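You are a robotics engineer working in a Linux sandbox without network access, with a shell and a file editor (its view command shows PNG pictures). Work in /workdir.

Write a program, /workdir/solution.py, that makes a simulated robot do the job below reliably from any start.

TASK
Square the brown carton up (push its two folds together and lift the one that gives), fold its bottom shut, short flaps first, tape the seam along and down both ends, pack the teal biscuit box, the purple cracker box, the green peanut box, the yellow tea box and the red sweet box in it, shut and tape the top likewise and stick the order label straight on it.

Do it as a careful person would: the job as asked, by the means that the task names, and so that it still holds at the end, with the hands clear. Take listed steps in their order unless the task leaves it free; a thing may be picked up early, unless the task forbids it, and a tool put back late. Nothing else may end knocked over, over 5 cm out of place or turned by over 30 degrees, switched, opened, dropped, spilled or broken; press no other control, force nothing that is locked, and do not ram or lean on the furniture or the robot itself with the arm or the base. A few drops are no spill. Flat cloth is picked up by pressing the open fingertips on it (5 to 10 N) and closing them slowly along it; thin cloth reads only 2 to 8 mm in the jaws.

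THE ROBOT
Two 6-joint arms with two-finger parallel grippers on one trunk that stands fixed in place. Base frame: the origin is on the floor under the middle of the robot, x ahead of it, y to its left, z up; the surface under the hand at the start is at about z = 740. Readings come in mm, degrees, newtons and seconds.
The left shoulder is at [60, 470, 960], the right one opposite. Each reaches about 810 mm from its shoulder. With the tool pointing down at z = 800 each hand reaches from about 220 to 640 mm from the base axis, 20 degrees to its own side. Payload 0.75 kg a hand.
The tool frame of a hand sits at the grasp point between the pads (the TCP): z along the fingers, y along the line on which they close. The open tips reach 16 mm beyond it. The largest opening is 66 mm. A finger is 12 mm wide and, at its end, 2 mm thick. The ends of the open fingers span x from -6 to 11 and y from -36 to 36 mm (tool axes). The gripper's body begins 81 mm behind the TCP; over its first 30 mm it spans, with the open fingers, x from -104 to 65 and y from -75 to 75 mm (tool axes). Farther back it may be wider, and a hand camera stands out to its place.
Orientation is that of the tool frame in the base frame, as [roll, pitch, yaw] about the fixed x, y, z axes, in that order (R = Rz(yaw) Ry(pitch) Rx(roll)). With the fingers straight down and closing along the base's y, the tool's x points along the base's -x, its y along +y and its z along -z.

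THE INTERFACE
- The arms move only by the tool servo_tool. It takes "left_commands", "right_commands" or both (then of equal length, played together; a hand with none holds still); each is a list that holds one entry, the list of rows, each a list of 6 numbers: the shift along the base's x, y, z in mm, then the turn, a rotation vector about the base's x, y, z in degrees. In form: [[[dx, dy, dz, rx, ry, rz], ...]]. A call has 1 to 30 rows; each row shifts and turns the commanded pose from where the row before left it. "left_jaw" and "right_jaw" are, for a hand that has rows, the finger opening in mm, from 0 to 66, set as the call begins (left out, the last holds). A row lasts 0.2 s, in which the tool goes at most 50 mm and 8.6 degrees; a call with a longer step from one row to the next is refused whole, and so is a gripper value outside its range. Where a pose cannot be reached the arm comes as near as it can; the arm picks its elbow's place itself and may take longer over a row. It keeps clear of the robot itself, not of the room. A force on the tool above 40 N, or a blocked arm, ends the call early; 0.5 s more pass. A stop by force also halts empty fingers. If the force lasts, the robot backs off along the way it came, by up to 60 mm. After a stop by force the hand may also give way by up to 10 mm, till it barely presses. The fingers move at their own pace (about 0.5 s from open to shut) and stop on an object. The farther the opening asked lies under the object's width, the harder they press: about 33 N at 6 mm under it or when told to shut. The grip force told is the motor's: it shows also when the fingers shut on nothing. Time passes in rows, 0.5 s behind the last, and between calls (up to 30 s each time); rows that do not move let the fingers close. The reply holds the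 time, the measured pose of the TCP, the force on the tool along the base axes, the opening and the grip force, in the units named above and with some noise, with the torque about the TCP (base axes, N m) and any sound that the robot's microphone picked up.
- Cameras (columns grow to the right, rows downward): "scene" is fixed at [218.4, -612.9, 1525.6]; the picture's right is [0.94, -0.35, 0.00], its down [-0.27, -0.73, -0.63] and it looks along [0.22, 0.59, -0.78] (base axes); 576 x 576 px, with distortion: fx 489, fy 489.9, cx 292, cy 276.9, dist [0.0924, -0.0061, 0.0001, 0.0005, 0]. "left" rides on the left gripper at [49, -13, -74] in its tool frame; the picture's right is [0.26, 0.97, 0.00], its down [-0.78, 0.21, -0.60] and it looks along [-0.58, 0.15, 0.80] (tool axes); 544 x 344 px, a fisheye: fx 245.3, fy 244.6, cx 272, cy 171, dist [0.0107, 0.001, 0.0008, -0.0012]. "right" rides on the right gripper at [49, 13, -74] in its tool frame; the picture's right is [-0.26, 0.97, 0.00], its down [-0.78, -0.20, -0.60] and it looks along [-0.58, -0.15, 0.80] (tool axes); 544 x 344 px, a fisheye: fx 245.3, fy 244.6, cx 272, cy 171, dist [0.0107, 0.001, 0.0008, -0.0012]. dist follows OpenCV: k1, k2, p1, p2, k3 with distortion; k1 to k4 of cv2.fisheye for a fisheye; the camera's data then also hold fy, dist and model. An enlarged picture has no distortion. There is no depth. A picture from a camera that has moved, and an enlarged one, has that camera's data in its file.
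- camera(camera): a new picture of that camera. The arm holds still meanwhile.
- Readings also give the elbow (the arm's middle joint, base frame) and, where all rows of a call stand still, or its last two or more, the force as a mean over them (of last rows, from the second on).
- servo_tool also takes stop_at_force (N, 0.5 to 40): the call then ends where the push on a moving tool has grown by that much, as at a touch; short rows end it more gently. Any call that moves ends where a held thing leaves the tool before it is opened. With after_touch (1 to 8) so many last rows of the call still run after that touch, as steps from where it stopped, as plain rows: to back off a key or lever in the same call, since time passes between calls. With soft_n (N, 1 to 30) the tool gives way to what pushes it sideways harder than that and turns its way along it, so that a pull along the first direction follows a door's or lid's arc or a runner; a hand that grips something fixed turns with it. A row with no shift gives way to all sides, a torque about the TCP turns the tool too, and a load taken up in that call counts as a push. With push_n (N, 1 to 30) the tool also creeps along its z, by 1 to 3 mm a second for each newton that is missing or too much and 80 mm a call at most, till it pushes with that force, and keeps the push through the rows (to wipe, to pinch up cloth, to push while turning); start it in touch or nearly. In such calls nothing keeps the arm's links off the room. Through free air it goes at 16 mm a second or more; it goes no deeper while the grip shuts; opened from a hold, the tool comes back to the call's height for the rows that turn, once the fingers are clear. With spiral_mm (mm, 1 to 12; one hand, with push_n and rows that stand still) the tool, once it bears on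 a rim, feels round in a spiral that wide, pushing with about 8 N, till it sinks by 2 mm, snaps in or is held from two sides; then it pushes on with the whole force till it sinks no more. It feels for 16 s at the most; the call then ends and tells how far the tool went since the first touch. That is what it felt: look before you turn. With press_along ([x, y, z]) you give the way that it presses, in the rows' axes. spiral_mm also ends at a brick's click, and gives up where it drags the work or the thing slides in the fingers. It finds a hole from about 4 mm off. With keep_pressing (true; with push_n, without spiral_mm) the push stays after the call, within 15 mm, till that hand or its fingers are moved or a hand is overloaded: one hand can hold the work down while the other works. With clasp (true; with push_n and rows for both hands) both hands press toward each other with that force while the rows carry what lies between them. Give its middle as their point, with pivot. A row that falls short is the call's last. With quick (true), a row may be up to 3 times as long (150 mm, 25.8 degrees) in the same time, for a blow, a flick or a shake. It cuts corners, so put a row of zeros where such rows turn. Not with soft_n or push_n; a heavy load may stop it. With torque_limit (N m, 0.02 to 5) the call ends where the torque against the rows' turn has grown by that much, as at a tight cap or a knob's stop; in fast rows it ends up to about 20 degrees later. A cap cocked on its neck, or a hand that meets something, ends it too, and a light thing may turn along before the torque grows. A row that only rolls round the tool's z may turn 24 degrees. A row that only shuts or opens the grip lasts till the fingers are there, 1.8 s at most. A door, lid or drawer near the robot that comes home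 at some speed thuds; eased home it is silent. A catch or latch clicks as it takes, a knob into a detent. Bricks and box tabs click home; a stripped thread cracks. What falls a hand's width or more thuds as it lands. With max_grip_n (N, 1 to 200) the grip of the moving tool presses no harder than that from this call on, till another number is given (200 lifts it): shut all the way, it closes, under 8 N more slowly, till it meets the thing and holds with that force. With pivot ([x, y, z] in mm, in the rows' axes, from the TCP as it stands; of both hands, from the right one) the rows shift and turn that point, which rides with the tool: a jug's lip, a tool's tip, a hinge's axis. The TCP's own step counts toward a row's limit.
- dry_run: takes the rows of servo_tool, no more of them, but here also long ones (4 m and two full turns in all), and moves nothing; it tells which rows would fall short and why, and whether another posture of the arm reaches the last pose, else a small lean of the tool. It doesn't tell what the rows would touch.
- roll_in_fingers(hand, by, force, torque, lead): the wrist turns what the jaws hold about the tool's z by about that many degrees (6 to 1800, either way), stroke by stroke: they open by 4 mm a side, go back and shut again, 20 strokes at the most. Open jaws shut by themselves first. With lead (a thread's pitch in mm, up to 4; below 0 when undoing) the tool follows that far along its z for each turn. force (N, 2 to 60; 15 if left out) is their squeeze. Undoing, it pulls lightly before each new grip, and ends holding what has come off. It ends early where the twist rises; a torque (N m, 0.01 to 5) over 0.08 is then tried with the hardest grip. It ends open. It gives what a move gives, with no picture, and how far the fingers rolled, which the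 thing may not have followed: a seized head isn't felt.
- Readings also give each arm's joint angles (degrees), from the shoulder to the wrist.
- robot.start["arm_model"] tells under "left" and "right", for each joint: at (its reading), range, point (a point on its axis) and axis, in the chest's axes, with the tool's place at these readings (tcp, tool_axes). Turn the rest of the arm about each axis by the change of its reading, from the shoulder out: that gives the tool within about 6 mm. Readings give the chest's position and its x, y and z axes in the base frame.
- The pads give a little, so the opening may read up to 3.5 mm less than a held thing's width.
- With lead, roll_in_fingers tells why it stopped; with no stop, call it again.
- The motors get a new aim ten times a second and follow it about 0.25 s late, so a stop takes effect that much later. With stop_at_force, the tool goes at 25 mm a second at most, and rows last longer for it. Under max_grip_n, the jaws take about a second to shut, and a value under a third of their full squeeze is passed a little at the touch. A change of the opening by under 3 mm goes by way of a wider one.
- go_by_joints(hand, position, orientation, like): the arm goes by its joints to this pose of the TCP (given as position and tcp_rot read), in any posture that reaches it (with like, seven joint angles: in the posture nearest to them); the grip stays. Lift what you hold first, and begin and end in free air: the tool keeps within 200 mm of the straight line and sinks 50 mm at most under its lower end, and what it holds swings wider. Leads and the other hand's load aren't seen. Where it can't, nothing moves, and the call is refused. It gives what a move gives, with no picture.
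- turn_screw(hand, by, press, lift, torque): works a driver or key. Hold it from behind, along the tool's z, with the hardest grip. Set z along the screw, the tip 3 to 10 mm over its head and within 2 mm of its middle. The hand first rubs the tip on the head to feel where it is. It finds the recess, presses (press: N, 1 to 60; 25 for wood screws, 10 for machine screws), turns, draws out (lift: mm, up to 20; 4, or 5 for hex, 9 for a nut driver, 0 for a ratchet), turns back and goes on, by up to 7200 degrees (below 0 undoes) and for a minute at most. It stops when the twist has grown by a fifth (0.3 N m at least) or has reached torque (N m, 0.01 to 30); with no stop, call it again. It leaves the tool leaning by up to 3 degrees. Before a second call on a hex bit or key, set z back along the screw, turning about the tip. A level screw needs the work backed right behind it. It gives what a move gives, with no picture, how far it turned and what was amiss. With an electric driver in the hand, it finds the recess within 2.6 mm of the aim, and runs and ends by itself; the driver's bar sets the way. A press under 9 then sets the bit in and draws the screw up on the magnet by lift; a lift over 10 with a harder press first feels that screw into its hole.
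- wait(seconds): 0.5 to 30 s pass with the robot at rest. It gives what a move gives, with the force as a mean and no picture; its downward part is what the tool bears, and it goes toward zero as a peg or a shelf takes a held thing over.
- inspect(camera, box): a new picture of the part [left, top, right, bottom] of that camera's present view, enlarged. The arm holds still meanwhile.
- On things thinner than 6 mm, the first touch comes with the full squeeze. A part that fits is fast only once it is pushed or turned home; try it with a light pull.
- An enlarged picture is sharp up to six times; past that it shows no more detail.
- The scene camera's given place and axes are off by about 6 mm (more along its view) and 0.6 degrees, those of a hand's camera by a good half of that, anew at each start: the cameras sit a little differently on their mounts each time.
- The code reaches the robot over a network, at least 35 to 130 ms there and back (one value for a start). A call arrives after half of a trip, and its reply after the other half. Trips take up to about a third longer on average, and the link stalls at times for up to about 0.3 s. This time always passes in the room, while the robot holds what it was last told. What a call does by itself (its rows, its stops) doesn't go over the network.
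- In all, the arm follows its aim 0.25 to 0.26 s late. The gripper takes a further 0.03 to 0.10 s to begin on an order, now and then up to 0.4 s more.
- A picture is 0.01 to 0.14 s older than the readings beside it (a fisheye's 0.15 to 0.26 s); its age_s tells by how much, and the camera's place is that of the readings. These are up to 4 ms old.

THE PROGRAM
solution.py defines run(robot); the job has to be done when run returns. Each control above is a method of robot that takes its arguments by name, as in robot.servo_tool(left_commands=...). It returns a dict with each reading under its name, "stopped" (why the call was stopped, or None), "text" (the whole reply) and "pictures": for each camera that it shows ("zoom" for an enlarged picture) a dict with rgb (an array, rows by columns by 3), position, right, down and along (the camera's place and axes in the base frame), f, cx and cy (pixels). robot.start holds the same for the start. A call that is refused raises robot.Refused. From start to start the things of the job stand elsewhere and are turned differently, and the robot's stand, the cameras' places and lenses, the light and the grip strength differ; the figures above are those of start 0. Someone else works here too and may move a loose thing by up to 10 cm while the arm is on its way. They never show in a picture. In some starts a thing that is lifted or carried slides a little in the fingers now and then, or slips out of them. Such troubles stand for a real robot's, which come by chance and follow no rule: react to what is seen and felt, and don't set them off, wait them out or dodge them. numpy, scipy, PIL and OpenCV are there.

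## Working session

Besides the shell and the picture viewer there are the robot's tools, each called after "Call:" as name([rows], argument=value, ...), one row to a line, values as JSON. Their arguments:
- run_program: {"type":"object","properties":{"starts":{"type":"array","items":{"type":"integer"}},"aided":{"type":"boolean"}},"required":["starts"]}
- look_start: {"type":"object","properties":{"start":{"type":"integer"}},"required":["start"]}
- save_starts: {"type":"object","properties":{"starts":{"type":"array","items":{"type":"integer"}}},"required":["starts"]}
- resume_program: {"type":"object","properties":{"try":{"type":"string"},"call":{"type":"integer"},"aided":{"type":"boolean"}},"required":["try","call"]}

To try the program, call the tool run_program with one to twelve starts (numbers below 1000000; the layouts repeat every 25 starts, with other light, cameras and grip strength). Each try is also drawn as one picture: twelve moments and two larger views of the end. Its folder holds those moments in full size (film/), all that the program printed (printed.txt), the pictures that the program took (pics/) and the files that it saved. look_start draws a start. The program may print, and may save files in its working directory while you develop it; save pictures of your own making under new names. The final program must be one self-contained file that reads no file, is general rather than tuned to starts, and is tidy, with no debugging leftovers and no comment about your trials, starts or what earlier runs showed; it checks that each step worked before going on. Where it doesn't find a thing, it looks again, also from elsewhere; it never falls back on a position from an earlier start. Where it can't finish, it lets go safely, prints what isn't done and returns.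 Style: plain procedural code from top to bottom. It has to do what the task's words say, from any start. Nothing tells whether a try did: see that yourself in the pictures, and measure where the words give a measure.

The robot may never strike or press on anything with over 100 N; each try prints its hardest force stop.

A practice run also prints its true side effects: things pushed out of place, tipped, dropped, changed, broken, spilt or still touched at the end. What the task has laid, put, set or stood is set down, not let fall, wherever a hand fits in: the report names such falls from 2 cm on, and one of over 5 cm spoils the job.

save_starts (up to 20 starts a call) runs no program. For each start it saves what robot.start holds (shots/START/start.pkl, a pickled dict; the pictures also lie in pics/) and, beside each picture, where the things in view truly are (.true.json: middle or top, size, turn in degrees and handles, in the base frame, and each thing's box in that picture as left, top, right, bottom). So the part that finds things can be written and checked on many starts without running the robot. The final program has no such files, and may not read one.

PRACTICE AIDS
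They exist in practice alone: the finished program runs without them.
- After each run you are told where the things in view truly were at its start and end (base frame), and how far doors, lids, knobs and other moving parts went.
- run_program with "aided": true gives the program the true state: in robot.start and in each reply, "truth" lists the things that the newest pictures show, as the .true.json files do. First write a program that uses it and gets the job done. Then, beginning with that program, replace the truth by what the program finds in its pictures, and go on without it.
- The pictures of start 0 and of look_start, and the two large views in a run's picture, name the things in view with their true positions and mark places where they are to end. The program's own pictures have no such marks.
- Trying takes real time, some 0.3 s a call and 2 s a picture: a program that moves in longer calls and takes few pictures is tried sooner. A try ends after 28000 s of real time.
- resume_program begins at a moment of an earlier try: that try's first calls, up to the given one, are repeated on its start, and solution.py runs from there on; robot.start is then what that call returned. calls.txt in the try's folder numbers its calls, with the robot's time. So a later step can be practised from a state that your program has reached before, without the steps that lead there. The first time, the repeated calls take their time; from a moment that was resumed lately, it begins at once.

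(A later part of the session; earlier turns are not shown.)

```bash
cd /workdir && wc -l src/*.py dev/*.py exp/full.py
```

```text
   197 src/00_base.py
   171 src/10_robot.py
   225 src/15_room.py
   210 src/20_calib.py
    83 src/30_things.py
   240 src/40_square.py
    92 src/60_flaps.py
   116 src/70_tape.py
    76 src/75_flip.py
   185 src/80_pack.py
    79 src/85_label.py
    92 src/88_places.py
    57 src/90_run.py
    35 dev/layout.py
   323 dev/lib.py
    24 dev/sol.py
    90 dev/stubs.py
    94 dev/tail.py
    66 exp/full.py
  2455 total
```

```bash
cd /workdir && cat src/00_base.py src/10_robot.py
```

```text
"""Erects a carton, tapes its bottom, packs five boxes, tapes its top and labels it.

Units are mm, degrees and newtons. A pose is a 4x4 matrix in the base frame.
"""
import functools
import itertools
import math
from types import SimpleNamespace

import cv2
import numpy as np
from scipy.sparse import coo_matrix
from scipy.sparse.csgraph import connected_components, dijkstra
from scipy.spatial import cKDTree
from scipy.spatial.transform import Rotation

TABLE = 740.0
ARMS = ("left", "right")
MIRROR = {"left": -1.0, "right": 1.0}
SHOULDER = {"left": np.array([60.0, 470, 960]), "right": np.array([60.0, -470, 960])}
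UPPER_ARM, FOREARM, HAND, ELBOW_OFFSET = 305.94, 300.0, 199.7, 11.31
JOINT_LOW = np.array([-175, -104, ELBOW_OFFSET, -175, -105, -175.0])
JOINT_HIGH = np.array([175, 70, 178, 175, 112, 175.0])
STIFFNESS = np.array([62, 220, 230, 60, 100, 20.0])  # N m per radian
SAG = np.array([0, 0.15, 0.15, 0.68, 0.43, 0])  # degrees per N m of the arm's own weight
FRICTION = np.array([0.18, 0.5, 0.42, 0.25, 0.2, 0.25])  # degrees of lag
LOAD_FRICTION = np.array([0, 0.04, 0, 0, 0, 0])  # degrees of lag per N m
FINGERTIP = np.array([2.5, 0, 16])
UP = np.array([0, 0, 1.0])
PARK = np.array([5, -48, 136, 0, 72, 0.0])
EMPTY = SimpleNamespace(blocks=[], points=np.zeros((0, 3)), weight=0, centre=np.zeros(3), contact=FINGERTIP, seat=0)

S = SimpleNamespace()  # what the program knows about the robot and the things


class Trouble(Exception):
    """A step did not work out."""


# ---------------------------------------------------------------- geometry

def vec(*values):
    return np.array(values, float)


def unit(v):
    v = np.asarray(v, float)
    return v / np.linalg.norm(v, axis=-1, keepdims=True)


def norm(v):
    return np.linalg.norm(v, axis=-1)


def sin(angle):
    return math.sin(math.radians(angle))


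def cos(angle):
    return math.cos(math.radians(angle))


def wrap(angle, period=360):
    return (angle + period / 2) % period - period / 2


def heading(v):
    return math.degrees(math.atan2(v[1], v[0]))


def rx(a):
    return np.array([[1, 0, 0], [0, cos(a), -sin(a)], [0, sin(a), cos(a)]])


def ry(a):
    return np.array([[cos(a), 0, sin(a)], [0, 1, 0], [-sin(a), 0, cos(a)]])


def rz(a):
    return np.array([[cos(a), -sin(a), 0], [sin(a), cos(a), 0], [0, 0, 1]])


def rotation(rotvec):
    return cv2.Rodrigues(np.radians(np.asarray(rotvec, float)))[0]


def rotvec(R):
    return Rotation.from_matrix(R).as_rotvec(degrees=True)


def pose(p=(0, 0, 0), R=np.eye(3)):
    T = np.eye(4)
    T[:3, :3], T[:3, 3] = R, p
    return T


def inverse(T):
    return pose(-T[:3, :3].T @ T[:3, 3], T[:3, :3].T)


def apply(T, points):
    return np.asarray(points, float) @ T[:3, :3].T + T[:3, 3]


def shifted(T, v):
    return pose(T[:3, 3] + v, T[:3, :3])


def about(point, R):
    """The turn R about a point."""
    return pose(point - R @ np.asarray(point, float), R)


def frame(z, y):
    x = unit(np.cross(y, z))
    return np.column_stack([x, np.cross(unit(z), x), unit(z)])


def difference(T0, T1):
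    return np.r_[T1[:3, 3] - T0[:3, 3], rotvec(T1[:3, :3] @ T0[:3, :3].T)]


def stepped(T, step):
    return pose(T[:3, 3] + step[:3], rotation(step[3:]) @ T[:3, :3])


def aim(towards, tilt, roll=0):
    """Fingers leaning by tilt from straight down; at roll 0 they close level, camera underneath."""
    return rz(towards) @ ry(-tilt) @ np.diag([-1.0, 1, -1]) @ rz(roll)


def tip(point, R, local=FINGERTIP):
    """The tool pose that has the middle between the fingertips, or another point of the hand, at this point."""
    return pose(point - R @ local, R)


# ---------------------------------------------------------------- kinematics

def chain(arm, q):
    """The tool pose, and a point on each joint's axis with that axis."""
    s = MIRROR[arm]
    R1 = rz(s * q[0])
    R2 = R1 @ ry(q[1])
    R3 = R2 @ ry(q[2])
    R4 = R3 @ rz(s * q[3])
    R6 = R4 @ ry(q[4]) @ rz(s * q[5])
    elbow = SHOULDER[arm] + R2 @ vec(60, 0, 300)
    wrist = elbow + R3[:, 2] * FOREARM
    points = np.array([SHOULDER[arm], SHOULDER[arm], elbow, wrist, wrist, wrist])
    axes = np.array([s * UP, R1[:, 1], R1[:, 1], s * R3[:, 2], R4[:, 1], s * R6[:, 2]])
    return pose(wrist + R6[:, 2] * HAND, R6), points, axes


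def forward(arm, q):
    return chain(arm, q)[0]


def solutions(arm, T):
    """The joint angles for a tool pose, with the wrist bent either way."""
    s = MIRROR[arm]
    w = T[:3, 3] - T[:3, 2] * HAND - SHOULDER[arm]
    c = (w @ w - UPPER_ARM ** 2 - FOREARM ** 2) / (2 * UPPER_ARM * FOREARM)
    if abs(c) > 1:
        return []
    bend = math.degrees(math.acos(c))
    lean = heading((w[2], math.hypot(w[0], w[1]))) - heading((UPPER_ARM + FOREARM * c, FOREARM * sin(bend)))
    M = (rz(heading(w)) @ ry(lean + bend)).T @ T[:3, :3]
    q4, q6 = heading(M[:, 2]), heading((-M[2, 0], M[2, 1]))
    q5 = math.degrees(math.acos(min(1, max(-1, M[2, 2]))))
    base = (s * heading(w), lean - ELBOW_OFFSET, bend + ELBOW_OFFSET)
    return [vec(*base, s * q4, q5, s * q6), vec(*base, s * wrap(q4 + 180), -q5, s * wrap(q6 + 180))]


def nearest(arm, T, q):
    """The joint angles for a tool pose that follow on from q, or None."""
    options = [q + wrap(k - q) for k in solutions(arm, T)]
    return min(options, key=lambda k: np.abs(k - q).sum(), default=None)


def margin(q):
    """How far the joints are from their limits."""
    return min((q - JOINT_LOW).min(), (JOINT_HIGH - q).min())


def torques(arm, q, force, local):
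    """The joint torques (N m) with which a point of the hand presses with this force."""
    T, points, axes = chain(arm, q)
    return (np.cross(apply(T, local) - points, force) * axes).sum(1) / 1000


def weight_torques(arm, q):
    T, points, axes = chain(arm, q)
    shoulder, elbow, wrist = points[1:4]
    masses = ((7.8, shoulder + 0.7 * (elbow - shoulder), 2), (7.4, elbow + 0.55 * (wrist - elbow), 3),
              (7.6, apply(T, (-7, 0, -104)), 6))
    return sum((np.cross(at - points, UP * newtons) * axes).sum(1) * (np.arange(6) < joints)
               for newtons, at, joints in masses) / 1000


# ---------------------------------------------------------------- moving the soft arms

def call(name, **arguments):
    reply = getattr(S.robot, name)(**arguments)
    if "left_position" in reply:
        S.reading = reply
    return reply


def read_pose(arm):
    R = Rotation.from_euler("xyz", S.reading[arm + "_tcp_rot"], degrees=True).as_matrix()
    return pose(S.reading[arm + "_position"], R)


def read_joints(arm):
    return np.delete(np.array(S.reading[arm + "_joint angles"], float), 2)


def where(arm):
    """Where the tool truly is."""
    q = read_joints(arm)
    return forward(arm, q + S.offset[arm]) @ inverse(forward(arm, q)) @ read_pose(arm)


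def goal(arm):
    """Where the tool was last sent, without the lead that makes it press."""
    return forward(arm, S.q[arm])


def opening(arm):
    return S.reading[arm + "_gripper_width"]


def felt(arm):
    return np.array(S.reading[arm + "_contact_force"], float)


def restart_from_reading(arm):
    S.command[arm] = read_pose(arm)
    S.q[arm] = read_joints(arm) + S.offset[arm]
    S.force[arm] = np.zeros(3)
    S.trim[arm] = np.zeros(6)


def fix_command(arm):
    """Makes the robot's command equal to the one that is kept here. Only in free air."""
    T = S.command[arm]
    call("go_by_joints", hand=arm, position=T[:3, 3].tolist(), like=list(S.reading[arm + "_joint angles"]),
         orientation=Rotation.from_matrix(T[:3, :3]).as_euler("xyz", degrees=True).tolist())


def take_over(robot):
    """Sets both arms' commands to known poses."""
    S.robot, S.reading = robot, robot.start
    S.offset, S.mount, S.trim, S.slack = ({arm: np.zeros(6) for arm in ARMS} for _ in range(4))
    S.load = dict.fromkeys(ARMS, EMPTY)
    S.command, S.q, S.force = {}, {}, {}
    S.scene_error, S.room, S.boxes = np.zeros(6), furniture(), {}
    for arm in ARMS:
        restart_from_reading(arm)
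    for arm in ARMS:
        fix_command(arm)


def pressing(target, force):
    """A waypoint at which the hand presses on the work with this force."""
    return target, np.asarray(force, float)


def spell_out(starts, paths, speed, turn):
    """Rows of (joint angles, force) for each arm. Poses are joined by straight lines, joint angles evenly."""
    rows = {arm: [starts[arm]] for arm in paths}
    for k in range(max(map(len, paths.values()))):
        legs, count = {}, 1
        for arm, path in paths.items():
            point = path[min(k, len(path) - 1)]
            target, force = point if isinstance(point, tuple) else (point, np.zeros(3))
            q0, force0 = rows[arm][-1]
            T0 = forward(arm, q0)
            if target.ndim == 1:
                way = [forward(arm, q0 + (target - q0) * t) for t in np.linspace(0, 1, 9)]
                steps = 8 * np.array([difference(a, b) for a, b in zip(way, way[1:])])
                size = max(norm(steps[:, :3]).max() / speed, norm(steps[:, 3:]).max() / turn,
                           np.abs(target - q0).max() / (1.5 * turn))
                step = target - q0
            else:
                step = difference(T0, target)
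                size = max(norm(step[:3]) / speed, norm(step[3:]) / turn)
            count = max(count, math.ceil(size - 1e-6), math.ceil(norm(force - force0) / 6))
            legs[arm] = target.ndim, q0, T0, step, force0, force
        for arm, (kind, q0, T0, step, force0, force) in legs.items():
            for t in np.arange(1, count + 1) / count:
                q = q0 + step * t if kind == 1 else nearest(arm, stepped(T0, step * t), rows[arm][-1][0])
                if q is None:
                    raise Trouble(f"the {arm} arm does not reach")
                rows[arm].append((q, force0 + (force - force0) * t))
    return rows


def servo_pose(arm, q, force, slack, trim):
    """The command that brings the arm to q against its weight, its friction and the work."""
    load = S.load[arm]
    weight = weight_torques(arm, q)
    work = torques(arm, q, force, load.contact) + torques(arm, q, UP * load.weight, load.centre)
    lead = SAG * weight + np.degrees(work / STIFFNESS) + (FRICTION + LOAD_FRICTION * np.abs(weight)) * slack
    return forward(arm, q - S.offset[arm] + trim + lead)


def move(left=None, right=None, speed=36, turn=7, jaws=None, hold=0, **limits):
    """Runs the arms through their waypoints together. Tells why it was stopped, if it was."""
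    paths = {arm: path if isinstance(path, list) else [path]
             for arm, path in zip(ARMS, (left, right)) if path is not None}
    rows = spell_out({arm: (S.q[arm], S.force[arm]) for arm in paths}, paths, speed, turn)
    plan, last = [], {arm: (S.command[arm], S.slack[arm], S.trim[arm]) for arm in paths}
    for k in range(1, len(next(iter(rows.values())))):
        now = {}
        for arm in paths:
            q, force = rows[arm][k]
            change = q - rows[arm][k - 1][0]
            slack = np.clip(last[arm][1] + change / 0.25, -1, 1)
            trim = last[arm][2] * np.exp(-np.abs(change) / 15)
            now[arm] = servo_pose(arm, q, force, slack, trim), slack, trim
        steps = {arm: difference(last[arm][0], now[arm][0]) for arm in paths}
        parts = max(1, *(math.ceil(max(norm(s[:3]) / 49, norm(s[3:]) / 8.5)) for s in steps.values()))
        plan += [{arm: (steps[arm] / parts, *now[arm], *rows[arm][k]) for arm in paths}] * parts
        last = now
    plan += [{arm: (np.zeros(6), *plan[-1][arm][1:]) for arm in paths}] * hold
    for first in range(0, len(plan), 30):
        batch = plan[first:first + 30]
        arguments = {arm + "_commands": [[row[arm][0].tolist() for row in batch]] for arm in paths}
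        arguments.update({arm + "_jaw": float(width) for arm, width in (jaws or {}).items()})
        for arm in paths:
            for row in batch:
                S.command[arm] = stepped(S.command[arm], row[arm][0])
            S.slack[arm], S.trim[arm], S.q[arm], S.force[arm] = batch[-1][arm][2:]
        reply = call("servo_tool", **arguments, **limits)
        if reply["stopped"] or "out of reach" in reply["text"]:
            for arm in paths:
                restart_from_reading(arm)
            return reply["stopped"] or "out of reach"
    return None


def go(arm, path, jaw=None, **options):
    return move(**{arm: path}, jaws=None if jaw is None else {arm: jaw}, **options)


def settle(*arms, within=2.0):
    """Trims the commands till the hands, in free air, truly are where they were sent."""
    for _ in range(3):
        off = [arm for arm in arms if norm(where(arm)[:3, 3] - goal(arm)[:3, 3]) > within]
        if not off:
            return
        for arm in off:
            reached = nearest(arm, where(arm), S.q[arm])
            error = S.q[arm] - (read_joints(arm) + S.offset[arm] if reached is None or abs(reached[4]) < 15 else reached)
            error[np.abs(error) < (0.08, 0.08, 0.1, 0.25, 0.25, 0.4)] = 0
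            reverses = error * S.slack[arm] < 0
            S.trim[arm] = S.trim[arm] + error * np.where(reverses, 0.5, 1)
            S.slack[arm] = np.where(error == 0, S.slack[arm], np.sign(error))
        move(**{arm: pressing(S.q[arm], S.force[arm]) for arm in off})


def posture(arm, T):
    """The joint angles for a tool pose that keep farthest from the limits."""
    options = sorted(solutions(arm, T), key=lambda q: abs(q[3]) + 0.5 * abs(q[5]) + 1000 * (margin(q) < 2))
    if not options or margin(options[0]) < 2:
        raise Trouble(f"the {arm} arm does not reach")
    return options[0]
```

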